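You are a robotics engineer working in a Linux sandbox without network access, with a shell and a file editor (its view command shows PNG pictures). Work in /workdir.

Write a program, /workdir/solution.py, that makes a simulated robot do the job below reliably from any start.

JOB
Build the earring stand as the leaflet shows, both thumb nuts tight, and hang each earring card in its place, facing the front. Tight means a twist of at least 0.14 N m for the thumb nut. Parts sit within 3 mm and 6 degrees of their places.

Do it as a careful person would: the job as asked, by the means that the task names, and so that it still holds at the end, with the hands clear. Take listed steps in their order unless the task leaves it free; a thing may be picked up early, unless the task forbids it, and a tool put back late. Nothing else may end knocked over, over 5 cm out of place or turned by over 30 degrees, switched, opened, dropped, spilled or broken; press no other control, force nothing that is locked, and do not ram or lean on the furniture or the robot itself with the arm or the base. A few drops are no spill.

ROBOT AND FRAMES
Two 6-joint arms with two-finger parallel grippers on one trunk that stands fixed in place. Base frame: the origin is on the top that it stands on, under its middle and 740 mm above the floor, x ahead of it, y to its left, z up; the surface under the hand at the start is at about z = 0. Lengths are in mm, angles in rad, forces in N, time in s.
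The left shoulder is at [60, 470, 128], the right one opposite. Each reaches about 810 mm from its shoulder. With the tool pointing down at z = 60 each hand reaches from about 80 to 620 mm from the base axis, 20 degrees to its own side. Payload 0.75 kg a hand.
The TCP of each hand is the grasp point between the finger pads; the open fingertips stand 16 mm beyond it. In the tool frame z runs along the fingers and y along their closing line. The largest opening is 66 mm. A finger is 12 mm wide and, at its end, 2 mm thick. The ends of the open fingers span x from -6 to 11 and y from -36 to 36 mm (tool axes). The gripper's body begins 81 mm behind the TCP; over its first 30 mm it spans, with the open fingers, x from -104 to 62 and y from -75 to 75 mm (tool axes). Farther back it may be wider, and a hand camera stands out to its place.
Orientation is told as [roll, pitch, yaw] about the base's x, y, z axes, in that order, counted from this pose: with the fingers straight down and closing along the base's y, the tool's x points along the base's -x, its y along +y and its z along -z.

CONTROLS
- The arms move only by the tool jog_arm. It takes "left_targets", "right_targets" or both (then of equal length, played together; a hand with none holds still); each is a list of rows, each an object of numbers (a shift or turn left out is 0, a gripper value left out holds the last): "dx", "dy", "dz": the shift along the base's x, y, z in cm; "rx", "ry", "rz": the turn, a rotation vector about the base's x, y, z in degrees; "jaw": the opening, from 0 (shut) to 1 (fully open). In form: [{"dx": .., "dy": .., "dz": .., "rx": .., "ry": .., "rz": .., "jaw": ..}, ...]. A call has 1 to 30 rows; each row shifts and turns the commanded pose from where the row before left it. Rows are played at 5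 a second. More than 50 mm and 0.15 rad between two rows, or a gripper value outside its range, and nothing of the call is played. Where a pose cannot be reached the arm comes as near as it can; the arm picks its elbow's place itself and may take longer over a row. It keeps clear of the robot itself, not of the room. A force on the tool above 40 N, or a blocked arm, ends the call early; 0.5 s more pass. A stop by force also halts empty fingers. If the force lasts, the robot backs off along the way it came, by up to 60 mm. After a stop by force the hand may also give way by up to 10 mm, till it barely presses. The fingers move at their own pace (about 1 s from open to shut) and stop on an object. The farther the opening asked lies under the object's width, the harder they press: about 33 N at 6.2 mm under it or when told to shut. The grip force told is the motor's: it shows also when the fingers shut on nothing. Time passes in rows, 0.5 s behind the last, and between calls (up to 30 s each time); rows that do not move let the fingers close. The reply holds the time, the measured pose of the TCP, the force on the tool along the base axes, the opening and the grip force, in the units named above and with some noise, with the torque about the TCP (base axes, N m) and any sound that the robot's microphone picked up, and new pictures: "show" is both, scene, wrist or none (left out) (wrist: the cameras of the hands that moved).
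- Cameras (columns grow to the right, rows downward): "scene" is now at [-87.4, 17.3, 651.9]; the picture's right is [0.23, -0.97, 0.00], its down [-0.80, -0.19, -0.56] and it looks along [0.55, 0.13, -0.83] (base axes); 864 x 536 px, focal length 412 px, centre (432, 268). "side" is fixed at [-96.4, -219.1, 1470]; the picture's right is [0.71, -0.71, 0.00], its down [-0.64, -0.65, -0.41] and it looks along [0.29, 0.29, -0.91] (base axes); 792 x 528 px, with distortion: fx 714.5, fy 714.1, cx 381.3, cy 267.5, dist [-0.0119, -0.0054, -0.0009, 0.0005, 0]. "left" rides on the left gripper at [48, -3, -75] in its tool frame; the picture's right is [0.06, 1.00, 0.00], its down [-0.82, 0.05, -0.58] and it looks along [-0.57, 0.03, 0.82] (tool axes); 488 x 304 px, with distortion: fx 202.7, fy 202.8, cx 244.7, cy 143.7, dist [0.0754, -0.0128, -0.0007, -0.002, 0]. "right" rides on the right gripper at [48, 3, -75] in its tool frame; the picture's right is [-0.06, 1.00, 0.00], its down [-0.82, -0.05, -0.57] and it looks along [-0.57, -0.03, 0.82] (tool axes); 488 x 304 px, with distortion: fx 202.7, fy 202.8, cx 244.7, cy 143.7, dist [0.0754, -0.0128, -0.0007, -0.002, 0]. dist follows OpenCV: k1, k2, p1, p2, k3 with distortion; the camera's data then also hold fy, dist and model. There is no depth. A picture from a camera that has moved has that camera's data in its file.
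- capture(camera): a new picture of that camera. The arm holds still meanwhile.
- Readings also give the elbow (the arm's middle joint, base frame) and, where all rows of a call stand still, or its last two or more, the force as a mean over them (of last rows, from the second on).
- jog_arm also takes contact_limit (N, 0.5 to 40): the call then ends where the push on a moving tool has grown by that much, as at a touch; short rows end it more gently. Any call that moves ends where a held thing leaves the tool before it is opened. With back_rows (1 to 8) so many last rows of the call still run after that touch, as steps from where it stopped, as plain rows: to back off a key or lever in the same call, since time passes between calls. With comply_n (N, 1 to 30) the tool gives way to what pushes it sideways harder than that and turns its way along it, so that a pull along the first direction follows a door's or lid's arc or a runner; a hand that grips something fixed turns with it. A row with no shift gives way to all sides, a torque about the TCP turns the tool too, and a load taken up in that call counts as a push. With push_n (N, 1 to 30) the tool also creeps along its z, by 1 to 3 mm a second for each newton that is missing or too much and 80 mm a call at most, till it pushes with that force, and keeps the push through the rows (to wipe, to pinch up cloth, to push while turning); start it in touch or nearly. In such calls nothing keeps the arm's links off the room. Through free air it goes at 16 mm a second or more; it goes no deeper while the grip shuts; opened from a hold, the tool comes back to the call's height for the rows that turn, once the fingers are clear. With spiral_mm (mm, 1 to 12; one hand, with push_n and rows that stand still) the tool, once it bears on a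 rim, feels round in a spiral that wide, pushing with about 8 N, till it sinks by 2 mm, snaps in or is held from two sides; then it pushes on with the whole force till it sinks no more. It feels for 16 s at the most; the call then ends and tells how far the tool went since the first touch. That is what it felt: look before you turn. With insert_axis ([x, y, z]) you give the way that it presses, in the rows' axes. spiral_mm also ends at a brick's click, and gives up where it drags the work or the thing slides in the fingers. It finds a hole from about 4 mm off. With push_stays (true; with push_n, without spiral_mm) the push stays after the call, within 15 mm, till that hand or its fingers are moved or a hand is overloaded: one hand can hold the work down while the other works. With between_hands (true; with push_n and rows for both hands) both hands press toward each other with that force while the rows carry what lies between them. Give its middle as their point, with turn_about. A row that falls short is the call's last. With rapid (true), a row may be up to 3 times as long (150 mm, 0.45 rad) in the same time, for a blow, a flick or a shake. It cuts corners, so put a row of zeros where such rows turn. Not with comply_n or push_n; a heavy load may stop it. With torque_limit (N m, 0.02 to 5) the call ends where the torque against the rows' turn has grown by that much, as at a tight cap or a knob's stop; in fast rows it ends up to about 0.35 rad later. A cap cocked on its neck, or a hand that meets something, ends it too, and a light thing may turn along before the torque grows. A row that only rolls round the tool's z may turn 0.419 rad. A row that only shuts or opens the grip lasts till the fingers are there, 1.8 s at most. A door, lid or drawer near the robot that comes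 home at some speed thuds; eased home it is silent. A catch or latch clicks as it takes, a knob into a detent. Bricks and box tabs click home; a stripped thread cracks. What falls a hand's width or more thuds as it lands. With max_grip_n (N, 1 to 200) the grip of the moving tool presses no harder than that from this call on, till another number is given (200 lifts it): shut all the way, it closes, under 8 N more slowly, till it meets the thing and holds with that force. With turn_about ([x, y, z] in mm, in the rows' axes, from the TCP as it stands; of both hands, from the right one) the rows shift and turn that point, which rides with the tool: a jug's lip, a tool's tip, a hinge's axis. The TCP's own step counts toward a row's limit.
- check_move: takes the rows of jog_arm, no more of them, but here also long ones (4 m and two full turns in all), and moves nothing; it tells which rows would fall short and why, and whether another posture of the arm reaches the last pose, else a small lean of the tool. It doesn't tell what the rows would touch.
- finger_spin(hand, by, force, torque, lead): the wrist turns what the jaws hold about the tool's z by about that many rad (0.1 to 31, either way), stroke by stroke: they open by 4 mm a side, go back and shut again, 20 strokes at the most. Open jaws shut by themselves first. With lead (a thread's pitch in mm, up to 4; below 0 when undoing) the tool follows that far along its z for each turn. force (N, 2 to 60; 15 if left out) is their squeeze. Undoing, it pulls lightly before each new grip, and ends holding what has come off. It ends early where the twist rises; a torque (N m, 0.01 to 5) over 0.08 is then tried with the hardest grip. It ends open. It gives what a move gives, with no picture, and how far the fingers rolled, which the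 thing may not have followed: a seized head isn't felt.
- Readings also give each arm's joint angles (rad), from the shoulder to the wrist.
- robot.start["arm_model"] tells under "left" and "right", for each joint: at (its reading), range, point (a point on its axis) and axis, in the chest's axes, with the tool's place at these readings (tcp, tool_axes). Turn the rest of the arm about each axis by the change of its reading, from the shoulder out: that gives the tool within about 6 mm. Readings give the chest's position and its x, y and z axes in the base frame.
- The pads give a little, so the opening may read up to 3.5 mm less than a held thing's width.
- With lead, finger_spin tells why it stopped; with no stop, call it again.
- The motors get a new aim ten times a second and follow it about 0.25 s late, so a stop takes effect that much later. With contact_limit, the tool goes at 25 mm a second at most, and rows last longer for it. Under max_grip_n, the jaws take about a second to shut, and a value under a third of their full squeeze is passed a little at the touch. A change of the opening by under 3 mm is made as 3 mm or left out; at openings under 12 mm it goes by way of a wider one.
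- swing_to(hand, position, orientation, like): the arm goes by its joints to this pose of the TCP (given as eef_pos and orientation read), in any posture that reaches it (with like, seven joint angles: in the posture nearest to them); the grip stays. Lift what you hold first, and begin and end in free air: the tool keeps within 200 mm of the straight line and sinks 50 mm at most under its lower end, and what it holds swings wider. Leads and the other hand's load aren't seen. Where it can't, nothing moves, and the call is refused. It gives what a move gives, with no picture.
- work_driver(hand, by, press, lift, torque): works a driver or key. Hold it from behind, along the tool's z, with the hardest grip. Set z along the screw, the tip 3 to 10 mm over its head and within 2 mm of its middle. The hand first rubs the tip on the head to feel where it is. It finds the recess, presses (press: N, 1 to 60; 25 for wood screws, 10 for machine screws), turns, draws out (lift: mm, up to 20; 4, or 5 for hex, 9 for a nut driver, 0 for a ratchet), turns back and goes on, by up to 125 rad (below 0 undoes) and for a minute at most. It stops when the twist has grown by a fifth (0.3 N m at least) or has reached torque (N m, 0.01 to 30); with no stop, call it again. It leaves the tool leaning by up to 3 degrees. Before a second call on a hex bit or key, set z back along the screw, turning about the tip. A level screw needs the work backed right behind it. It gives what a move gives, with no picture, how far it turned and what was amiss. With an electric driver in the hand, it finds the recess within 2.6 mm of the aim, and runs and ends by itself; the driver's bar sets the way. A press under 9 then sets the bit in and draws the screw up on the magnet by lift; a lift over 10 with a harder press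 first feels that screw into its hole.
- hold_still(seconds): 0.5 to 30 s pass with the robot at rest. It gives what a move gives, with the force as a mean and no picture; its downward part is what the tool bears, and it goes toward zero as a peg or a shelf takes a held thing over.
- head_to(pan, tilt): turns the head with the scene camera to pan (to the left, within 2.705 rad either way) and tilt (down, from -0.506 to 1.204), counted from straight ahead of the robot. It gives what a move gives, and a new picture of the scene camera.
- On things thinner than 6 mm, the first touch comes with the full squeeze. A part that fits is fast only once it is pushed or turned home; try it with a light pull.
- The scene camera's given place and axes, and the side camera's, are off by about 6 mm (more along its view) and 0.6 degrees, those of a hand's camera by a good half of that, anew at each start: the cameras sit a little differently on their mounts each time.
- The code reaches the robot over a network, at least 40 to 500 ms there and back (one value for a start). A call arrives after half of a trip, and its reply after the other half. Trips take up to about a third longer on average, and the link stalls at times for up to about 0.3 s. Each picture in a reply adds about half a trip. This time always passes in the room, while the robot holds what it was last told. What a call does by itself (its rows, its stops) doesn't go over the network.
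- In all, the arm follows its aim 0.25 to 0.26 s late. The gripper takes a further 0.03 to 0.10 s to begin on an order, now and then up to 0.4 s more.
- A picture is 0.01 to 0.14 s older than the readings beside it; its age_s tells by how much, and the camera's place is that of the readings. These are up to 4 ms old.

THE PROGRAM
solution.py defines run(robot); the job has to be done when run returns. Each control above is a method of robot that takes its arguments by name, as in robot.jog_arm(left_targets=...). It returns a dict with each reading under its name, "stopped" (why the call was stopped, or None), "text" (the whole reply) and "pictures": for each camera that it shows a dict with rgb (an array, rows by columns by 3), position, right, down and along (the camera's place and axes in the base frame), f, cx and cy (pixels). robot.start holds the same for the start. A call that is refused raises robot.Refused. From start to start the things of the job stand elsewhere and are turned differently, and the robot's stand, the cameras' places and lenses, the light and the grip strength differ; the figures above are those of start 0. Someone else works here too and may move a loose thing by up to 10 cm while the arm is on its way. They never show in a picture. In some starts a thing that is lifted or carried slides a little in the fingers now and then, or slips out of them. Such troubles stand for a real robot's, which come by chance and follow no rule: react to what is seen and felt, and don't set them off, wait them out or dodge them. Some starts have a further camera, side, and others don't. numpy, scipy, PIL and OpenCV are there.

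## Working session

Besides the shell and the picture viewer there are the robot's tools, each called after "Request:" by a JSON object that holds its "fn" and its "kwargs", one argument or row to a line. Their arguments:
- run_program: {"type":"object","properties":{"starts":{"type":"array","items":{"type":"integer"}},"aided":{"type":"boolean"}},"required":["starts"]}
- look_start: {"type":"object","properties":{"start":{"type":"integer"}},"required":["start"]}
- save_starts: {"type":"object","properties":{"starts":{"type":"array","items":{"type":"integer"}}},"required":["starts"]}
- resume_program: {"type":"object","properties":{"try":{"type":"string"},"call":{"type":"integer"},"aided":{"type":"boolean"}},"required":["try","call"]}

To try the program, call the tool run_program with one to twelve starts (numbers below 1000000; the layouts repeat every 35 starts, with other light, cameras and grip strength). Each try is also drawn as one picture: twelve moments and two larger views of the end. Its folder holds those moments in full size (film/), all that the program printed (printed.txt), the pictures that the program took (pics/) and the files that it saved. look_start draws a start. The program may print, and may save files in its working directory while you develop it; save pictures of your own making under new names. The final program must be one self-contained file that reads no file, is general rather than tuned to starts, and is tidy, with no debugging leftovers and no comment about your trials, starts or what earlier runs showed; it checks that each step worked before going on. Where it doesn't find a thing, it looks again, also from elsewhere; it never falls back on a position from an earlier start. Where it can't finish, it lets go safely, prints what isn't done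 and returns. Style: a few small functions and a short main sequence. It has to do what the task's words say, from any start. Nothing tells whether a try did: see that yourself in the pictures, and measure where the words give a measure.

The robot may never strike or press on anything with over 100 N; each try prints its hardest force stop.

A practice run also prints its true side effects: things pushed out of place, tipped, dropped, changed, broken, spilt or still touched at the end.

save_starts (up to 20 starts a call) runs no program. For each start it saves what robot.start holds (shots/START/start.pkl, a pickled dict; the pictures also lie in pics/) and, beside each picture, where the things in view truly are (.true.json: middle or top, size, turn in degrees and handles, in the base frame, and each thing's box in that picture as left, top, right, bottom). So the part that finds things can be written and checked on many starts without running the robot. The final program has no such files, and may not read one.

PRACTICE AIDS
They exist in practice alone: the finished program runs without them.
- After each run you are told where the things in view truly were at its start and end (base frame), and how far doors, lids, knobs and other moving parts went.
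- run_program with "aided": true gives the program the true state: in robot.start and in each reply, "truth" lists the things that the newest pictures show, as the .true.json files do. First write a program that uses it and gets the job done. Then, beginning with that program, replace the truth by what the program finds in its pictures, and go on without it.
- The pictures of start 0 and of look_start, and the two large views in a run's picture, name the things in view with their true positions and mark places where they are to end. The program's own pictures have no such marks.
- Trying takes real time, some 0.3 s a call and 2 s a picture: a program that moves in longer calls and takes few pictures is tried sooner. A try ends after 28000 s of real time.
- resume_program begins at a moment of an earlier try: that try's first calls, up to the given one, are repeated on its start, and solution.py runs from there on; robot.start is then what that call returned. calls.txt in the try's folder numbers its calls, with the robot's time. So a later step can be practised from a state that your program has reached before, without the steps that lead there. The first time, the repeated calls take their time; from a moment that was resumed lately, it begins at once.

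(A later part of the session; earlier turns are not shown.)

```bash
cd /workdir && cat src/c_view.py src/c_wsearch.py
```

```text
# ---------------------------------------------------------------- pictures

class View:
    """A picture without lens distortion, in which shapes can be drawn and fitted."""

    def __init__(self, picture):
        self.focal = np.array([picture["f"], picture.get("fy", picture["f"])])
        self.centre = np.array([picture["cx"], picture["cy"]])
        k = np.diag([*self.focal, 1.])
        k[:2, 2] = self.centre
        self.size = np.array(picture["rgb"].shape[1::-1])
        maps = cv2.initUndistortRectifyMap(k, np.array(picture.get("dist", np.zeros(5)), float), None, k,
                                           tuple(self.size), cv2.CV_32FC1)
        self.rgb = cv2.remap(picture["rgb"], *maps, cv2.INTER_CUBIC, borderMode=cv2.BORDER_REPLICATE)
        self.valid = ((maps[0] > 2) & (maps[0] < self.size[0] - 3) & (maps[1] > 2) & (maps[1] < self.size[1] - 3))
        self.light = self.rgb.astype(np.float32) + 18
        u, _, v = np.linalg.svd(np.c_[picture["right"], picture["down"], picture["along"]])
        self.pose = np.eye(4)
        self.pose[:3, :3], self.pose[:3, 3] = u @ v, picture["position"]

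    def pixels(self, points):
        return points[..., :2] / np.maximum(points[..., 2:], 1e-3) * self.focal + self.centre

    def rays(self, uv):
        xy = (np.asarray(uv, float) - self.centre) / self.focal
        return np.concatenate([xy, np.ones_like(xy[..., :1])], -1)

    def sample(self, image, uv):
        uv = uv.astype(np.float32)
        return cv2.remap(image, uv[..., 0], uv[..., 1], cv2.INTER_LINEAR, borderMode=cv2.BORDER_REPLICATE)

    def lookup(self, image, uv):
        u, v = np.moveaxis(np.clip(np.rint(uv), 0, self.size - 1).astype(int), -1, 0)
        return image[v, u]

    def draw(self, bodies):
        """For (shape, pose in the camera frame) pairs: the face seen in each pixel, and for each
        face its body, its plane (dotted with a ray it gives 1 / depth) and its expected log colour."""
        w, h = self.size
        face, near = np.zeros((h, w), int), np.zeros((h, w), np.float32)
        body, planes, colours = [-1], [np.zeros(3)], [TABLE]
        xs, ys = (np.arange(w) - self.centre[0]) / self.focal[0], (np.arange(h) - self.centre[1]) / self.focal[1]
        for k, (shape, m) in enumerate(bodies):
            for corners, normal, colour in shape.faces:
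                n = m[:3, :3] @ normal
                corners = place(m, corners)
                offset = n @ corners[0]
                if offset > -1e-3 or corners[:, 2].max() < NEAR:
                    continue
                uv = self.pixels(clip_near(corners))
                (x0, y0), (x1, y1) = np.clip([uv.min(0), uv.max(0) + 2], 0, self.size).astype(int)
                if x1 <= x0 or y1 <= y0:
                    continue
                inside = np.zeros((y1 - y0, x1 - x0), np.uint8)
                cv2.fillPoly(inside, [np.rint((uv - (x0, y0)) * 16).astype(np.int32)], 1, shift=4)
                plane = n / offset
                here = plane[0] * xs[x0:x1] + plane[1] * ys[y0:y1, None] + plane[2]
                here = np.minimum(here, 1 / max(corners[:, 2].min(), NEAR))
                front = (inside > 0) & (here > near[y0:y1, x0:x1])
                near[y0:y1, x0:x1][front], face[y0:y1, x0:x1][front] = here[front], len(body)
                body.append(k)
                planes.append(plane)
                colours.append(np.array(colour) * (0.62 + 0.38 * (self.pose[2, :3] @ n)))
        return face, np.array(body), np.array(planes), np.log(np.array(colours) + 18)

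    def edge_points(self, shape, m, drawing, step=5.):
        """Points on the shape's visible edges, with their direction in the picture and expected contrast."""
        face, body, planes, colours = drawing
        e = np.array(shape.edges)
        eye = inv(m)[:3, 3] - e[:, 0]
        front = np.einsum("eij,ej->ei", e[:, 2:], eye) > 0
        crease = (e[:, 2] * e[:, 3]).sum(1) < 0.87
        e = e[front.any(1) & (crease | ~front.all(1))]
        count = np.ceil(norm(e[:, 1] - e[:, 0], axis=1) / 0.5).astype(int)
        which = np.repeat(np.arange(len(e)), count)
        share = np.concatenate([(np.arange(n) + 0.5) / n for n in count])[:, None]
        along = e[which, 1] - e[which, 0]
        points = e[which, 0] + share * along
        q = place(m, points)
        uv = self.pixels(q)
        run = self.pixels(place(m, points + along / count[which, None])) - uv
        seen = (q[:, 2] > NEAR) & self.lookup(self.valid, uv)
        length = np.cumsum(norm(run, axis=1) * seen) // step
        keep = np.flatnonzero(seen & (np.diff(length, prepend=0) > 0))
        points, q, uv, tangent = points[keep], q[keep], uv[keep], unit(run[keep])
        normal = tangent[:, ::-1] * (-1, 1)
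        sides = [self.lookup(face, uv + s * 1.6 * normal) for s in (-1, 1)]
        hidden = (planes[self.lookup(face, uv)] * q).sum(1) > 1.02
        hidden &= np.any([(planes[s] * q).sum(1) > 1.02 for s in sides], 0)
        alike = (norm(planes[sides[0]] - planes[sides[1]], axis=1) < 1e-6) & (
            colours[sides[0]] == colours[sides[1]]).all(1)
        masked = cv2.dilate((colours[:, 0] < np.log(MASK[0] + 18.5))[face].astype(np.uint8), np.ones((7, 7)))
        ok = ~hidden & ~alike & (self.lookup(masked, uv) == 0)
        return points[ok], normal[ok], (colours[sides[1]] - colours[sides[0]])[ok]

    def edge_strength(self, uv, normal, contrast, reach):
        """Across each point, in half pixels: how strongly the picture steps as expected (0 to 1)."""
        across = np.arange(-2 * reach - 1, 2 * reach + 2)[None, :, None] / 2 * normal[:, None]
        tangent = normal[:, None, ::-1] * (1, -1)
        strip = np.mean([self.sample(self.light, uv[:, None] + across + t * tangent) for t in range(-2, 3)], 0)
        step, rise = np.log(strip[:, 2:] / strip[:, :-2]), norm(strip[:, 2:] - strip[:, :-2], axis=2)
        size = norm(step, axis=2)
        agree = np.einsum("nkc,nc->nk", step, unit(contrast)) / np.maximum(size, 1e-6)
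        trust = np.where(agree > -0.2, 1, 1 - np.clip(norm(contrast, axis=1, keepdims=True) / 0.5 - 0.3, 0, 0.8))
        left, mid, right = rise[:, :-2], rise[:, 1:-1], rise[:, 2:]
        peak = np.pad((mid >= left) & (mid > right), ((0, 0), (1, 1)))
        fine = np.pad(0.5 * (left - right) / np.minimum(left - 2 * mid + right, -1e-6), ((0, 0), (1, 1)))
        strength = peak * trust * (trust * size) ** 2 / ((trust * size) ** 2 + 0.07 ** 2)
        return strength, (np.arange(size.shape[1]) + np.clip(fine, -1, 1)) / 2 - reach

    def slopes(self, m, points, normal):
        """Pixels that each point moves across its edge for a small motion of its body."""
        q = place(m, points)
        g = normal * self.focal / q[:, 2:]
        g = np.c_[g, -(g * q[:, :2]).sum(1) / q[:, 2]] @ m[:3, :3]
        return np.c_[g, np.cross(points, g)]


def clip_near(corners):
    if corners[:, 2].min() >= NEAR:
        return corners
    out = []
    for a, b in zip(corners, np.roll(corners, -1, 0)):
        if a[2] >= NEAR:
            out.append(a)
        if (a[2] >= NEAR) != (b[2] >= NEAR):
            out.append(a + (b - a) * (NEAR - a[2]) / (b[2] - a[2]))
    return np.array(out)


def best_motion(strength, where, slopes, cov, offset, search):
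    """The small motion that brings most points onto edges; with search, sought over the whole of cov."""
    reach = (strength.shape[1] - 1) / 4
    rows, weight = np.arange(len(slopes)), inv(cov)

    def polish(x, widths):
        for width in widths:
            fit = strength * np.exp(-0.5 * ((where - (slopes @ x)[:, None]) / width) ** 2)
            k = fit.argmax(1)
            w = fit[rows, k] / (fit[rows, k] + 0.2) * 0.6 / width ** 2
            information = slopes.T @ (slopes * w[:, None])
            x = np.linalg.solve(information + weight, slopes.T @ (w * where[rows, k]) - weight @ offset)
        return fit[rows, k].sum() - (x + offset) @ weight @ (x + offset), x, information, fit[rows, k]

    starts = [np.zeros(6)]
    if search:
        rng, root, grid = np.random.default_rng(0), np.linalg.cholesky(cov), np.arange(strength.shape[1]) / 2
        tries = rng.normal(size=(3000, 6)) * 1.2
        for width, scatter in ((3., 0.4), (1.8, 0.15), (1.2, 0.)):
            kernel = np.exp(-0.5 * ((grid[:, None] - grid) / width) ** 2)
            soft = np.pad(np.tanh(strength @ kernel), ((0, 0), (1, 1))).astype(np.float32)
            soft[:, 1:-1] -= 0.5 * soft[:, 1:-1].mean(1, keepdims=True)
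            k = np.clip(np.rint(((tries @ root.T - offset) @ slopes.T + reach) * 2) + 1, 0, soft.shape[1] - 1)
            best = tries[np.argsort((tries ** 2).sum(1) - soft[rows, k.astype(int)].sum(1))[:30]]
            tries = np.repeat(best, 60, 0) + rng.normal(size=(1800, 6)) * scatter
        starts += list(best[::2] @ root.T - offset)
    return max((polish(x, (2, 1.5, 1, 1, 0.8, 0.8)) for x in starts), key=lambda result: result[0])[1:]


class Fit:
    """Moves a shape from its guessed pose in the camera frame onto the edges in a view.
    cov is the doubt of the guess, in the shape's frame; others are bodies that may hide it."""

    def __init__(self, view, shape, guess, cov, others=(), search=True):
        self.pose, self.cov, self.information = guess, cov, np.zeros((6, 6))
        self.count, self.share = 0, 0.
        for wide in (search, False, False):
            if wide or self.count == 0 or norm(slopes @ x) > 0.7 * np.sqrt(self.count):
                drawing = view.draw([(shape, self.pose), *others])
                points, normal, contrast = view.edge_points(shape, self.pose, drawing)
            self.count = len(points)
            if self.count < 8:
                self.share = 0.
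                return
            slopes = view.slopes(self.pose, points, normal)
            doubt = np.sqrt(((slopes @ cov) * slopes).sum(1))
            reach = int(np.clip(3 * np.percentile(doubt, 90), 5, 45)) if wide else 5
            strength, where = view.edge_strength(view.pixels(place(self.pose, points)), normal, contrast, reach)
            x, self.information, match = best_motion(strength, where, slopes, cov,
                                                     to_vec(inv(guess) @ self.pose), wide)
            self.pose = self.pose @ from_vec(x)
        self.points, self.match, self.share = points, match, match.sum() / max(self.count, 16)
        self.cov = inv(self.information + inv(cov))


def edge_maps(view, others):
    """How strongly the picture brightens near each pixel, for 16 directions; and the same for either sense."""
    level = cv2.GaussianBlur(np.log(view.light), (0, 0), 0.7)
    gx, gy = (cv2.Sobel(level, cv2.CV_32F, *order) / 4 for order in ((1, 0), (0, 1)))
    k = (gx ** 2 + gy ** 2).argmax(2)[..., None]
    gx, gy = (np.take_along_axis(g, k, 2)[..., 0] for g in (gx, gy))
    size = np.hypot(gx, gy) + 1e-6
    strength = size ** 2 / (size ** 2 + 0.12 ** 2) * view.valid * (view.draw(others)[0] == 0)
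    maps = []
    for angle in np.arange(16) * np.pi / 8:
        facing = np.clip((gx * np.cos(angle) + gy * np.sin(angle)) / size, 0, 1) ** 8
        near = cv2.blur(cv2.dilate((strength * facing).astype(np.float32), np.ones((3, 3))), (3, 3))
        maps.append(np.pad(near - 0.8 * cv2.blur(near, (21, 21)), 1))
    maps = np.array(maps)
    return np.concatenate([maps, np.maximum(maps[:8], maps[8:])])


def candidates(view, maps, shape, centre, reach, turns):
    """Poses of a shape that stands within reach of the centre, by how well its edges match; the best first."""
    to_view = inv(view.pose)
    step = 2.4 * place(to_view, centre[:3, 3])[2] / view.focal[0]
    shifts = np.stack(np.meshgrid(*[np.arange(-reach, reach + 1, step)] * 2, [0]), -1).reshape(-1, 3)
    in_view, found = (shifts @ to_view[:3, :3].T).astype(np.float32), []
    for turn in turns:
        m = to_view @ pose(centre[:3, 3], (0, 0, turn)) @ pose(-centre[:3, 3]) @ centre
        points, normal, contrast = view.edge_points(shape, m, view.draw([(shape, m)]), 2.)
        if len(points) < 8:
            continue
        some = np.linspace(0, len(points) - 1, min(len(points), 130)).astype(int)
        rise = contrast[some].mean(1)
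        kind = np.rint(np.arctan2(*(normal[some] * np.where(rise < 0, -1, 1)[:, None]).T[::-1]) * 8 / np.pi).astype(int)
        kind = np.where(abs(rise) > 0.45, kind % 16, 16 + kind % 8)
        for fine in (-8, -4, 0, 4, 8) if len(turns) > 1 else (0,):
            m = pose(centre[:3, 3], (0, 0, turn + fine)) @ pose(-centre[:3, 3]) @ centre
            uv = view.pixels(place(to_view @ m, points[some]).astype(np.float32) + in_view[:, None])
            u, v = np.moveaxis(np.clip(uv + 1.5, 0, view.size + 1).astype(int), -1, 0)
            score = maps[kind, v, u].mean(1)
            found += [(score[k], pose(shifts[k]) @ m) for k in np.argsort(-score)[:40]]
    best = []
    for _, m in sorted(found, key=lambda item: -item[0]):
        if all(norm(to_vec(inv(other) @ m) / (15, 15, 15, 1, 1, 0.3)) > 1 for other in best):
            best.append(m)
            if len(best) == 8:
                break
    return best


def likeness(view, shape, m, others):
    """How well the colours of a shape at this pose, and of the table round it, go with the picture's (-1 to 1)."""
    face, body, _, colours = view.draw([(shape, m), *others])
    own = (body[face] == 0).astype(np.uint8)
    area = (cv2.dilate(own, np.ones((7, 7))) > 0) & (body[face] <= 0) & view.valid
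    if area.sum() < 20:
        return 0.
    expected, seen = colours[face[area]], np.log(view.light[area])
    expected, seen = expected - expected.mean(0), seen - seen.mean(0)
    return (expected * seen).sum() / max(norm(expected) * norm(seen), 1e-6)


def find(view, shape, centre, reach, turns, others):
    """The pose of a shape that stands on the table within reach of the centre, or None."""
    best, least = None, 1.0
    for m in candidates(view, edge_maps(view, others), shape, centre, reach, turns)[:3]:
        cov = moved(spread(5, 0.6), inv(m) @ view.pose) + spread((3, 3, 0.1), (0.1, 0.1, 2))
        fit = Fit(view, shape, inv(view.pose) @ m, cov, others)
        score = fit.share + likeness(view, shape, fit.pose, others)
        if score > least:
            least, best = score, view.pose @ fit.pose
    return best
```

```bash
cd /workdir && cat src/d_arm.py src/e_world.py
```

```text
# ---------------------------------------------------------------- the arm

DOWN = np.diag([-1., 1, -1, 1])
CAMERA = pose((48, -3, -75)) @ from_vec(np.r_[0, 0, 0, np.radians([-28.06, -26.44, 83.61])])
TIP = pose((-4, 0, -15.3))  # from between the fingertips to the TCP
JOINTS = [0, 1, 3, 4, 5, 6]
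BANDS = np.radians([0.2, 0.5, 0.4, 0.1, 0.12, 0.25])  # how far each joint stops short of its aim


class Trouble(Exception):
    """A step did not work."""


class Arm:
    """Moves an arm along paths of joint angles. It learns how far the joints sag and lag, and aims ahead by that."""

    def __init__(self, robot, hand):
        self.robot, self.hand = robot, hand
        model = robot.start["arm_model"][hand]
        chest = np.array(robot.start["chest position"])
        self.zero, self.range = np.array(model["at"])[JOINTS], np.array(model["range"])[JOINTS]
        self.axes, self.points = unit(np.array(model["axis"])[JOINTS]), np.array(model["point"])[JOINTS] + chest
        self.home = pose(model["tcp"] + chest)
        self.home[:3, :3] = Rotation.from_matrix(np.array(model["tool_axes"]).T).as_matrix()
        self.shoulder = self.points[1]
        self.read(robot.start)
        self.lag = np.r_[np.zeros(6), np.radians([1, 0.5]), BANDS]
        self.doubt = np.diag(np.r_[np.zeros(6), np.radians([0.4, 0.3]), BANDS / 3] ** 2)
        self.restart()

    def chain(self, q):
        """The tool's pose at these joint angles, and how it shifts and turns with each of them."""
        r, t, axes, points = np.eye(3), np.zeros(3), [], []
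        for axis, point, angle in zip(self.axes, self.points, q - self.zero):
            axes.append(r @ axis)
            points.append(r @ point + t)
            turn = cv2.Rodrigues(axis * angle)[0]
            r, t = r @ turn, t + r @ (point - turn @ point)
        m = np.eye(4)
        m[:3, :3], m[:3, 3] = r @ self.home[:3, :3], r @ self.home[:3, 3] + t
        return m, np.c_[np.cross(axes, m[:3, 3] - np.array(points)), axes].T

    def bearing(self, point):
        return np.arctan2(*(point - self.shoulder)[1::-1])

    def posture(self, tool, q=None):
        """The joint angles for a pose: those nearest to q, or else with the elbow up."""
        if q is None:
            swing = self.bearing(tool[:3, 3])
            q = np.array([swing, 0.3, 1.3, 0, 1.5, swing - turn_about_z(tool @ DOWN)])
            q[[0, 5]] *= self.axes[0, 2]
        for _ in range(14):
            m, jacobian = self.chain(q)
            step = np.linalg.solve(jacobian, difference(tool, m))
            q = q + step * min(1, 0.5 / max(abs(step).max(), 1e-9))
            if abs(step).max() < 2e-3:
                return np.r_[q[:5], wrap(q[5])]
        raise Trouble("a pose is out of the arm's reach")

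    def read(self, reply):
        self.reply, self.width = reply, reply[self.hand + "_grip_width"]
        tool = pose(reply[self.hand + "_eef_pos"], np.degrees(reply[self.hand + "_orientation"])) @ DOWN
        self.q = self.posture(tool, np.array(reply[self.hand + "_joint angles"])[JOINTS])

    def paced(self, waypoints, speed):
        """Joint angles, row by row, that lead through the waypoints, easing in and out."""
        waypoints = np.array([self.goal, *waypoints])
        places = np.array([self.chain(q)[0][:3, 3] for q in waypoints])
        times = np.maximum(norm(np.diff(places, axis=0), axis=1) / speed, abs(np.diff(waypoints, axis=0)).max(1) / 0.125)
        times = np.r_[0, np.cumsum(times + 1e-6)]
        count = int(np.ceil(times[-1] + min(times[-1], 2)))
        pace = np.minimum(np.minimum(np.arange(count) + 1, count - np.arange(count)), 3)
        return np.array([np.interp(np.cumsum(pace) / pace.sum() * times[-1], times, j) for j in waypoints.T]).T

    def lags(self, q):
        """What each figure of the lag adds to the joints' aim: an offset of the command, sag and friction."""
        tool, jacobian = self.chain(q)
        axes, sag = np.eye(6), np.zeros((6, 2))
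        axes[3:, 3:], sag[1, 0], sag[2, 1] = tool[:3, :3], jacobian[2, 1] / 500, jacobian[2, 2] / 300
        return np.c_[np.linalg.solve(jacobian, axes), sag, np.diag(self.way)]

    def restart(self):
        """At first, and after a stop, the arm is aimed about where it is."""
        self.goal, self.way, self.missed = self.q, np.zeros(6), np.zeros(6)
        self.lag[:6], self.doubt[:6], self.doubt[:, :6] = 0, 0, 0
        self.doubt[:6, :6] = spread(2.5, 0.7)
        self.command = self.chain(self.q + self.lags(self.q) @ self.lag)[0]

    def rows(self, path, nudge=0):
        """The rows that take the arm's goal along a path."""
        rows = []
        for q in path:
            moving = abs(q - self.goal) > 8e-4
            self.goal, self.way = np.where(moving, q, self.goal), np.where(moving, np.sign(q - self.goal), self.way)
            before, self.command = self.command, self.chain(self.goal + self.lags(self.goal) @ self.lag + nudge)[0]
            step = difference(self.command, before)
            parts = int(max(norm(step[:3]) / 49, norm(step[3:]) / 0.148)) + 1
            rows += [row(step / parts) for _ in range(parts)]
        return rows

    def roll(self, angle, rate):
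        """The rows that turn the last joint alone to this angle, by rate degrees each."""
        turn = self.chain(self.goal + self.lags(self.goal)[:, 6:] @ self.lag[6:])[1][3:, 5] * (angle - self.goal[5])
        self.command[:3, :3] = Rotation.from_rotvec(turn).as_matrix() @ self.command[:3, :3]
        self.goal, count = np.r_[self.goal[:5], angle], int(norm(turn) / np.radians(rate)) + 1
        return [row(np.r_[0, 0, 0, turn / count]) for _ in range(count)]

    def relax(self):
        """The rows that leave the arm resting where it is, pulling in no direction."""
        self.goal, self.way = self.q, np.zeros(6)
        return self.rows([self.q])

    def send(self, rows, **options):
        """Plays rows; tells whether they ran to their end."""
        rows = rows + [{}]
        for k in range(0, len(rows), 30):
            self.read(self.robot.jog_arm(**{self.hand + "_targets": rows[k:k + 30]}, **options))
            if self.reply["stopped"]:
                self.restart()
                return False
        return True

    def follow(self, path, jaw=None, pressing=False, nudge=0):
        """Plays a path. When pressing, the aim stays beyond where the tool has come to rest."""
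        start, rows = self.q, self.rows(path, nudge) or [{}]
        if jaw is not None:
            rows[len(rows) // 2].update(opening(jaw))
        if not self.send(rows):
            raise Trouble("a move was cut short: " + self.reply["stopped"])
        if not pressing:
            self.missed, h = wrap(self.goal - self.q), self.lags(self.goal)
            noise = np.where(abs(self.q - start) > 0.01, 0.0035, 0.01) + np.maximum(abs(self.missed) - 0.02, 0)
            gain = self.doubt @ h.T @ inv(h @ self.doubt @ h.T + np.diag(noise ** 2))
            self.lag, self.doubt = self.lag + gain @ (self.missed + nudge), self.doubt - gain @ h @ self.doubt
            self.doubt[:6, :6] += spread(0.15, 0.03)
            self.goal = self.q

    def swing(self, tool, like):
        """Goes by the joints to a pose, in a posture like the given one."""
        turns = Rotation.from_matrix((tool @ DOWN)[:3, :3]).as_euler("xyz")
        self.read(self.robot.swing_to(hand=self.hand, position=tool[:3, 3].tolist(), orientation=turns.tolist(),
                                      like=np.insert(self.posture(tool, like), 2, 0).tolist()))
        self.restart()

    def grip(self, width, force=200):
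        self.send([opening(width)], max_grip_n=force)

    def twist(self):
        """The torque against a clockwise turn of the fingers."""
        return -self.chain(self.q)[0][:3, 2] @ self.reply[self.hand + "_torque"]


def row(step):
    return dict(zip(("dx", "dy", "dz", "rx", "ry", "rz"), np.r_[step[:3] / 10, np.degrees(step[3:])].tolist()))


def opening(width):
    return {"jaw": min(width / 66, 1.)}


def difference(a, b):
    """The shift and the turn, along the base's axes, that take pose b to pose a."""
    return np.r_[a[:3, 3] - b[:3, 3], Rotation.from_matrix(a[:3, :3] @ b[:3, :3].T).as_rotvec()]


def turn_about_z(m):
    return np.arctan2(m[1, 0], m[0, 0])


def upright(m):
    return pose(m[:3, 3], (0, 0, np.degrees(turn_about_z(m))))


def tilt(m):
    """By how many degrees a pose's z axis leans."""
    return np.degrees(np.arccos(np.clip(m[2, 2], -1, 1)))


def wrap(angle):
    return (angle + np.pi) % (2 * np.pi) - np.pi


def hand_at(tips, yaw=0, pitch=0, roll=0):
    """The tool's pose with the fingertips at a point, pointing down; at yaw 0 its camera is on the -x side."""
    return pose(tips, (roll, pitch, yaw)) @ DOWN @ TIP


def raised(m, height):
    return pose((0, 0, height)) @ m


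# ---------------------------------------------------------------- where things are

class World:
    """A Kalman filter over the errors of the arm's readings, the hand camera's mount and the places of
    the frames that hold the parts. Every fit in a hand picture refines all of them."""

    OFFSET, FLEX, SHIFT, MOUNT, PLAY = slice(0, 6), slice(6, 8), slice(8, 11), slice(11, 17), slice(17, 26)
    FLAT = ("stand", "rack", "tray")  # these lie on the table; the right hand and a stray part may be turned any way
    FRAMES = {name: slice(26 + 6 * k, 32 + 6 * k) for k, name in enumerate(FLAT + ("vise", "stray"))}
    PLAY_SIZE = np.r_[np.radians([0.1, 0.1, 0.15, 0.4, 0.3, 0.2]), 0.5, 0.5, 0.7]

    def __init__(self, arm):
        self.arm, self.x, self.seen_at, self.origins = arm, np.zeros(56), arm.q, {}
        self.cov = np.diag(np.r_[np.radians([1.5, 1.5, 2, 2, 3, 3, 0.5, 0.5]), [2] * 3, [3] * 3,
                                 np.radians([0.5] * 3), self.PLAY_SIZE, [0] * 30] ** 2)

    def put(self, name, m, mm, deg):
        s = self.FRAMES[name]
        self.origins[name] = raised(upright(m), -m[2, 3]) if name in self.FLAT else m
        self.x[s], self.cov[s], self.cov[:, s] = 0, 0, 0
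        self.loosen(name, mm, deg)

    def loosen(self, name, mm, deg):
        s = self.FRAMES[name]
        self.cov[s, s] += spread((mm, mm, 0), (0, 0, deg)) if name in self.FLAT else spread(mm, deg)

    def error(self, q, x):
        flex = np.r_[0, x[self.FLEX] * (np.sin(q[1]), np.sin(q[1] + q[2]) - 1), 0, 0, 0]
        return x[self.OFFSET] + x[self.PLAY][:6] + flex

    def shift(self, x):
        return pose(x[self.SHIFT] + x[self.PLAY][6:])

    def tool_at(self, q, x=None):
        x = self.x if x is None else x
        return self.shift(x) @ self.arm.chain(q + self.error(q, x))[0]

    def joints(self, tool):
        """What the joints read when the tool truly is at this pose."""
        q = self.arm.posture(inv(self.shift(self.x)) @ tool)
        q -= self.error(q - self.error(q, self.x), self.x)
        if q[2] < 0.36 or (q[:5] < self.arm.range[:5, 0]).any() or (q[:5] > self.arm.range[:5, 1] - 0.02).any():
            raise Trouble("a pose is out of the arm's reach")
        return np.r_[q[:5], wrap(q[5])]

    def where(self, name="tool", x=None):
        x = self.x if x is None else x
        if name == "table":
            return np.eye(4)
        if name in self.FRAMES:
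            return self.origins[name] @ from_vec(x[self.FRAMES[name]])
        tool = self.tool_at(self.arm.q, x)
        return tool if name == "tool" else tool @ from_vec(x[self.MOUNT]) @ CAMERA

    def seen(self, name, x=None):
        return inv(self.where("camera", x)) @ self.where(name, x)

    def forget_play(self):
        keep = np.ones(len(self.x))
        keep[self.PLAY] = 0.97 * np.exp(-abs(self.arm.q - self.seen_at).max() / 0.4)
        self.x, self.cov, self.seen_at = self.x * keep, self.cov * np.outer(keep, keep), self.arm.q
        self.cov[self.PLAY, self.PLAY] += np.diag((1 - keep[self.PLAY] ** 2) * self.PLAY_SIZE ** 2)

    def doubt(self, name):
        guess = self.seen(name)
        h = np.array([to_vec(inv(guess) @ self.seen(name, self.x + d)) for d in np.eye(len(self.x)) * 1e-5]).T * 1e5
        return guess, h, h @ self.cov @ h.T + spread(0.1, 0.04)

    def observe(self, view, name, shape, others, least):
        guess, h, cov = self.doubt(name)
        fit = Fit(view, shape, guess, cov, others)
        if fit.share >= least:
            gain = self.cov @ h.T @ inv(cov)
            self.x = self.x + gain @ to_vec(inv(guess) @ fit.pose)
            self.cov = self.cov - gain @ (cov - fit.cov) @ gain.T
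        return fit.share
```

```bash
cd /workdir && cat src/f_cell.py src/g_survey.py
```

```text
# ---------------------------------------------------------------- the hand among the parts

class Part:
    """A thing with its pose in a frame: the stand, the rack, the tray, the table or the tool."""

    def __init__(self, name, shape, frame, at=np.eye(4)):
        self.name, self.shape, self.frame, self.at = name, shape, frame, at
        self.seat, self.taken_from, self.sought_at = None, None, None


class Relief:
    """The height of (shape, pose) pairs as seen from above, on a grid."""

    CORNER, STEP, SIZE = np.array([-100, -400]), 2, np.array([430, 630])

    def __init__(self, bodies):
        height = np.zeros(self.SIZE, np.float32)
        for shape, m in bodies:
            for corners, normal, _ in shape.faces:
                corners, n = place(m, corners), m[:3, :3] @ normal
                grid = (corners[:, :2] - self.CORNER) / self.STEP
                (i0, j0), (i1, j1) = np.clip([grid.min(0), grid.max(0) + 2], 0, self.SIZE).astype(int)
                if n[2] > 0.03 and i1 > i0 and j1 > j0:
                    inside = np.zeros((i1 - i0, j1 - j0), np.uint8)
                    cv2.fillPoly(inside, [np.rint((grid - (i0, j0))[:, ::-1] * 16).astype(np.int32)], 1, shift=4)
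                    i, j = np.ogrid[i0:i1, j0:j1]
                    z = corners[0, 2] - ((i - grid[0, 0]) * n[0] + (j - grid[0, 1]) * n[1]) * self.STEP / n[2]
                    np.maximum(height[i, j], np.minimum(z, corners[:, 2].max()) * inside, out=height[i0:i1, j0:j1])
        self.maps = {0: height}

    def under(self, points, margin=0):
        """The greatest height within the margin of each point."""
        if margin not in self.maps:
            disc = cv2.getStructuringElement(cv2.MORPH_ELLIPSE, (margin // self.STEP * 2 + 1,) * 2)
            self.maps[margin] = cv2.dilate(self.maps[0], disc)
        grid = np.clip(np.rint((points[..., :2] - self.CORNER) / self.STEP), 0, self.SIZE - 1).astype(int)
        return self.maps[margin][grid[..., 0], grid[..., 1]]

    def lift(self, points, margin=0):
        """How far the points must rise to be above everything within the margin."""
        return (self.under(points, margin) - points[..., 2]).max(-1)


class Cell:
    """The left arm, which does the work, its camera, the right arm and all the parts."""

    def __init__(self, robot):
        self.robot, self.arm, self.right = robot, Arm(robot, "left"), Arm(robot, "right")
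        self.world, self.parts, self.view, self.tray_trail = World(self.arm), [], None, []

    def add(self, *part):
        self.parts.append(Part(*part))
        return self.parts[-1]

    def named(self, name):
        return [part for part in self.parts if part.name == name]

    def where(self, part):
        return self.world.where(part.frame) @ part.at

    def middle(self, part):
        return place(self.where(part), part.shape.middle)

    def within(self, part, frame):
        return inv(self.world.where(frame)) @ self.where(part)

    def hand_over(self, part, frame):
        part.at, part.frame = self.within(part, frame), frame

    def bodies(self, parts):
        frames = {frame: self.world.seen(frame) for frame in {part.frame for part in parts}}
        return [(fingers(self.arm.width), self.world.seen("tool"))] + [(p.shape, frames[p.frame] @ p.at) for p in parts]

    def look(self, *frames):
        """Takes a hand picture and refines the places of these frames."""
        self.view = View(self.robot.capture(camera="left")["pictures"]["left"])
        self.world.forget_play()
        for frame in frames:
            self.observe(frame)

    def picture(self):
        """The last hand picture, with the camera's place as it is now known."""
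        self.view.pose = self.world.where("camera")
        return self.view

    def observe(self, frame, slack=0, least=0.45):
        """Refines a frame's place from the last picture, seeking also farther off; tells how well it was seen."""
        world, before, results = self.world, (self.world.x, self.world.cov), []
        if frame == "tool":
            return world.observe(self.picture(), frame, fingers(self.arm.width, RUBBER), [], least)
        firm = [part for part in self.parts if part.frame == frame and (frame != "stand" or part.name not in CARDS)]
        shape = sum((part.shape.at(part.at) for part in firm), Shape())
        others = self.bodies([part for part in self.parts if part not in firm])
        for mm, toll in ((slack, 0), (4, 0.03), (10, 0.06)):
            world.x, world.cov = (array.copy() for array in before)
            world.loosen(frame, mm, mm * 0.4)
            results.append((world.observe(self.picture(), frame, shape, others, least + toll) - toll, world.x, world.cov))
        share, world.x, world.cov = max(results, key=lambda result: result[0])
        return share

    def track(self, frame):
        """Takes a hand picture in which this frame has to be found."""
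        self.look()
        if self.observe(frame, 1.5, 0.38) < 0.38:
            raise Trouble(f"the {frame} is not where it was")

    def seize(self, part, width, slack=1.5, force=200):
        """Shuts the fingers on a part that is this thick; if the right hand holds it, that lets go."""
        opened = self.arm.width
        self.arm.grip(0, force)
        if abs(self.arm.width - width) > slack:
            self.arm.grip(opened)
            raise Trouble(f"the {part.name} is not between the fingers")
        if self.right.width < 10:
            self.right.grip(40)
        part.taken_from = part.frame, part.at
        self.hand_over(part, "tool")

    def release(self, part, width, frame, at):
        self.arm.grip(width)
        part.frame, part.at = frame, at

    def locate(self, part, cov, least=0.45, guesses=()):
        """Refines a part's pose within its frame from the last picture; if it fits badly, further guesses are tried."""
        frame, others = self.world.seen(part.frame), self.bodies([p for p in self.parts if p is not part])
        best = Fit(self.picture(), part.shape, frame @ part.at, cov, others)
        for guess in guesses if best.share < 0.55 else ():
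            fit = Fit(self.view, part.shape, frame @ guess, cov, others)
            best = fit if fit.share > max(best.share + 0.04, 0.48) else best
        if best.share >= least:
            part.at = inv(frame) @ best.pose
        return best.share >= least

    def locate_held(self, part, least=0.4, swivel=21):
        """A held part can slide and swivel between the pads."""
        slips = [inv(TIP) @ pose((0, 0, out), (0, turn, 0)) @ TIP @ part.at
                 for turn in sorted(range(-swivel, swivel + 1, 7), key=abs) for out in (0, 5)[:1 + (abs(turn) < 25)]]
        return self.locate(part, moved(spread((2, 0.4, 2), (1, 2.5, 0.7)), inv(part.at) @ inv(TIP)), least, slips[1:])

    def straight(self, target, end):
        """Poses along the straight way from the arm's goal to a target with the joint angles end."""
        start, here = self.arm.goal, self.world.tool_at(self.arm.goal)[:3, 3]
        count = int(max(norm(target[:3, 3] - here) / 20, abs(end - start).max() / 0.2)) + 1
        poses = []
        for share in np.linspace(0, 1, count + 1):
            poses.append(self.world.tool_at(start + share * (end - start)))
            poses[-1][:3, 3] = here + share * (target[:3, 3] - here)
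        return poses

    def leaning(self, tool):
        """The pose itself or, where it is out of reach, with the fingers leant outward; and its joint angles."""
        tips = tool @ inv(TIP)
        axis = unit(np.cross(tips[:3, 3] - self.arm.shoulder, (0, 0, 1)))
        for lean in np.radians(np.arange(0, 40, 3)):
            leant = from_vec(np.r_[0, 0, 0, axis * lean]) @ tips
            leant[:3, 3] = tips[:3, 3]
            try:
                return leant @ TIP, self.world.joints(leant @ TIP)
            except Trouble:
                continue
        raise Trouble("a pose is out of the arm's reach")

    def play(self, poses, speed, **options):
        path = np.array([self.arm.goal] + [self.leaning(m)[1] for m in poses])
        path[:, 5] = np.clip(np.unwrap(path[:, 5]), *(self.arm.range[5] * 0.997))
        self.arm.follow(self.arm.paced(path[1:], speed), **options)

    def go(self, *targets, speed=15, **options):
        """Short straight moves through the targets."""
        poses = [self.world.tool_at(self.arm.goal)]
        for target in targets:
            start, step = poses[-1], to_vec(inv(poses[-1]) @ target)
            count = int(max(norm(step[:3]) / 20, norm(step[3:]) / 0.2)) + 1
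            poses += [start @ from_vec(step * (k + 1) / count) for k in range(count)]
        self.play(poses[1:], speed, **options)

    def settle(self, target, mm, tries=3):
        """Goes to the target, and again until the tool rests within mm of it."""
        nudge = 0
        for _ in range(tries):
            self.go(target, nudge=nudge)
            if norm(difference(target, self.world.where())[:3] * (1, 1, 0.6)) < mm:
                return
            nudge = nudge + np.clip(0.4 * self.arm.missed, -0.003, 0.003)
        if self.world.where()[2, 3] > target[2, 3] + 8:
            raise Trouble("the hand is blocked")

    def relief(self, but=()):
        return Relief([(p.shape, self.where(p)) for p in self.parts if p.frame != "tool" and p not in but])

    def held(self):
        return [part for part in self.parts if part.frame == "tool"]

    def cleared(self, poses, width=0):
        """These poses, raised as far as the hand and its load need to be well above everything."""
        load = [place(part.at, part.shape.points) for part in self.held()]
        hand, relief = np.concatenate([hand_points(max(self.arm.width, width)), *load]), self.relief()
        return [raised(m, max(relief.lift(place(m, hand), 26) + 18, 0)) for m in poses]

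    def travel(self, target, jaw=None, **options):
        """Goes to the target over everything that stands in the way: straight up, across, straight down."""
        poses = self.straight(*self.leaning(target))
        need = np.array(self.cleared(poses, jaw or 0))[:, 2, 3]
        need = np.maximum(need, np.maximum(np.r_[need[1:], 0], np.r_[0, need[:-1]]))
        need = np.minimum(np.maximum.accumulate(need), np.maximum.accumulate(need[::-1])[::-1])
        up, down = ([raised(poses[k], z) for z in np.arange(0, need[k] - poses[k][2, 3], 25)] for k in (0, -1))
        across = [raised(m, z - m[2, 3]) for m, z in zip(poses, need)]
        self.play(up[1:] + across + down[::-1], 38, jaw=jaw, **options)

    def awkwardness(self, tool, width, relief):
        """A mark for a pose: the lean that it needs, a wrist near its limit and a lack of room count against it."""
        try:
            leant, q = self.leaning(tool)
        except Trouble:
            return 100
        cramped = sum(weight * (relief.lift(points, margin) + margin / 2 > 0)
                      for points in (place(leant, fingers(width).points), place(leant, PALM.points))
                      for margin, weight in ((0, 4), (2, 2), (4, 1), (8, 1), (12, 1), (18, 1)))
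        strained = 12 * max(0.65 - q[2], 0) + 40 * max(abs(q[5]) - 2.8, 0) + abs(q[5]) / 9
        at_mast = max(45 - norm(place(leant, PALM.points)[:, :2], axis=1).min(), 0)
        return np.degrees(norm(difference(leant, tool)[3:])) + 3 * cramped + strained + at_mast

    def easiest(self, tools, width, marks=0, but=()):
        relief = self.relief(but)
        return tools[np.argmin(np.array([self.awkwardness(tool, width, relief) for tool in tools]) + marks)]

    def carrying(self, part, target):
        """The tool's pose that puts the held part at the target."""
        return target @ inv(part.at)


# ---------------------------------------------------------------- finding things

TRAY_ROWS = [("black", "cream", "teal"), ("cream", "pink", "black"), ("black", "teal", "pink")]
ASIDE, PARKED = (200, 640, 270), (330, -450, 240)  # where the left and the right hand are out of the way


def tray_slot(column, row):
    return pose((56 * (column - 1), 56 * (row - 1), 6), (-4, 0, 0)) @ pose((0, 3.15, 48.4))


def list_parts(cell):
    cell.add("base", BASE, "stand")
    cell.add("rack", RACK, "rack")
    cell.add("tray", TRAY, "tray")
    for x in (0, -40):
        cell.add("side", SIDE, "rack", pose((x, -2, 16)))
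    for x in (114, 88, 62):
        cell.add("rail", RAIL, "rack", pose((x, -8, 22), (0, 0, 90)))
    cell.add("sign", SIGN, "rack", pose((36, -8, 22), (0, 0, 90)))
    for row, colours in enumerate(TRAY_ROWS):
        for column, colour in enumerate(colours):
            cell.add(colour, CARDS[colour], "tray", tray_slot(column, row))


def clear_view(arm, position):
    """Takes a hand up and out of the head camera's way."""
    arm.follow(arm.paced([arm.q - (0, 0.15, 0, 0, -0.15, 0), arm.posture(pose(position) @ DOWN)], 38), jaw=66)


def head_view(cell, pan):
    reply = cell.robot.head_to(pan=pan, tilt=0.98)
    cell.arm.read(reply)
    return View(reply["pictures"]["scene"])


def shape_of(cell, frame):
    return sum((part.shape.at(part.at) for part in cell.parts if part.frame == frame), Shape())


def seen_from(cell, view, but=None):
    return [(part.shape, inv(view.pose) @ cell.where(part)) for part in cell.parts
            if part.frame != but and part.frame in ("table", *cell.world.origins)]


def looking_at(point, distance, azimuth, elevation, aside=15):
    """The tool's pose from which the hand camera sees a point, so many degrees aside from the fingers' direction."""
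    ray = pose(rpy=(0, elevation, azimuth))[:3, 0]
    tool = pose(rpy=(0, elevation + aside - 90, azimuth)) @ DOWN
    return pose(point - ray * distance - tool[:3, :3] @ CAMERA[:3, 3]) @ tool


def spot(cell, frame, centre):
    """Finds the stand, the rack or the tray with the head camera, turning the head and seeking wider if need be."""
    for pan, reach in ((0.35, 190), (0.1, 260), (0.6, 260)):
        view = head_view(cell, pan)
        m = find(view, shape_of(cell, frame), pose(centre), reach, range(0, 360, 20), seen_from(cell, view, frame))
        if m is not None:
            return cell.world.put(frame, m, 8, 1.5)
    raise Trouble(f"the {frame} is not to be seen")


def overlook(cell):
    """Looks over the stand from three sides, which also shows the errors of the arm's readings."""
    empty = not cell.held()
    for azimuth, jaw in ((0, 66), (50, 35), (-70, 66)):
        view = looking_at(cell.world.where("stand")[:3, 3], 250, azimuth, 72)
        cell.travel(*cell.cleared([view], 66), jaw=jaw if empty else None)
        cell.look(*["tool"] * empty, *World.FLAT)


def look_round(cell):
    """Takes the hand out of the way and looks whether the stand, the rack or the tray has been moved."""
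    cell.travel(pose(ASIDE) @ DOWN)
    view = head_view(cell, 0.35)
    for frame in World.FLAT:
        known = cell.world.where(frame)
        m = find(view, shape_of(cell, frame), known, 130, range(-40, 41, 20), seen_from(cell, view, frame))
        if m is not None and norm(to_vec(inv(known) @ m) / (22, 22, 99, 1, 1, 0.1)) > 1:
            print("MOVED", frame, d6(inv(known) @ m).round())
            cell.world.put(frame, m, 8, 1.5)
            cell.travel(*cell.cleared([looking_at(m[:3, 3], 250, np.degrees(cell.arm.bearing(m[:3, 3])), 65)]))
            cell.look(frame)
    overlook(cell)


def survey(cell):
    list_parts(cell)
    clear_view(cell.right, PARKED)
    clear_view(cell.arm, ASIDE)
    for frame, centre in (("stand", (320, 200, 0)), ("rack", (350, 470, 0)), ("tray", (400, 0, 0))):
        spot(cell, frame, centre)
    view = head_view(cell, 0.35)
    others = seen_from(cell, view)
    maps = edge_maps(view, others)
    for m in candidates(view, maps, NUT_FAR, pose((270, 60, 0)), 180, [0])[:2]:
        cell.add("nut", NUT, "table", m)
    m = candidates(view, maps, LEAFLET, pose((500, 200, 0), (0, 0, -90)), 130, [0])[0]
    fit = Fit(view, LEAFLET, inv(view.pose) @ m, spread((10, 15, 2), (5, 0.3, 3)), others)
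    cell.add("leaflet", LEAFLET, "table", view.pose @ fit.pose)
    cell.world.put("vise", VISE, 0, 0)
    cell.add("vise", WRIST, "vise")
    note_vise(cell)
    overlook(cell)
```

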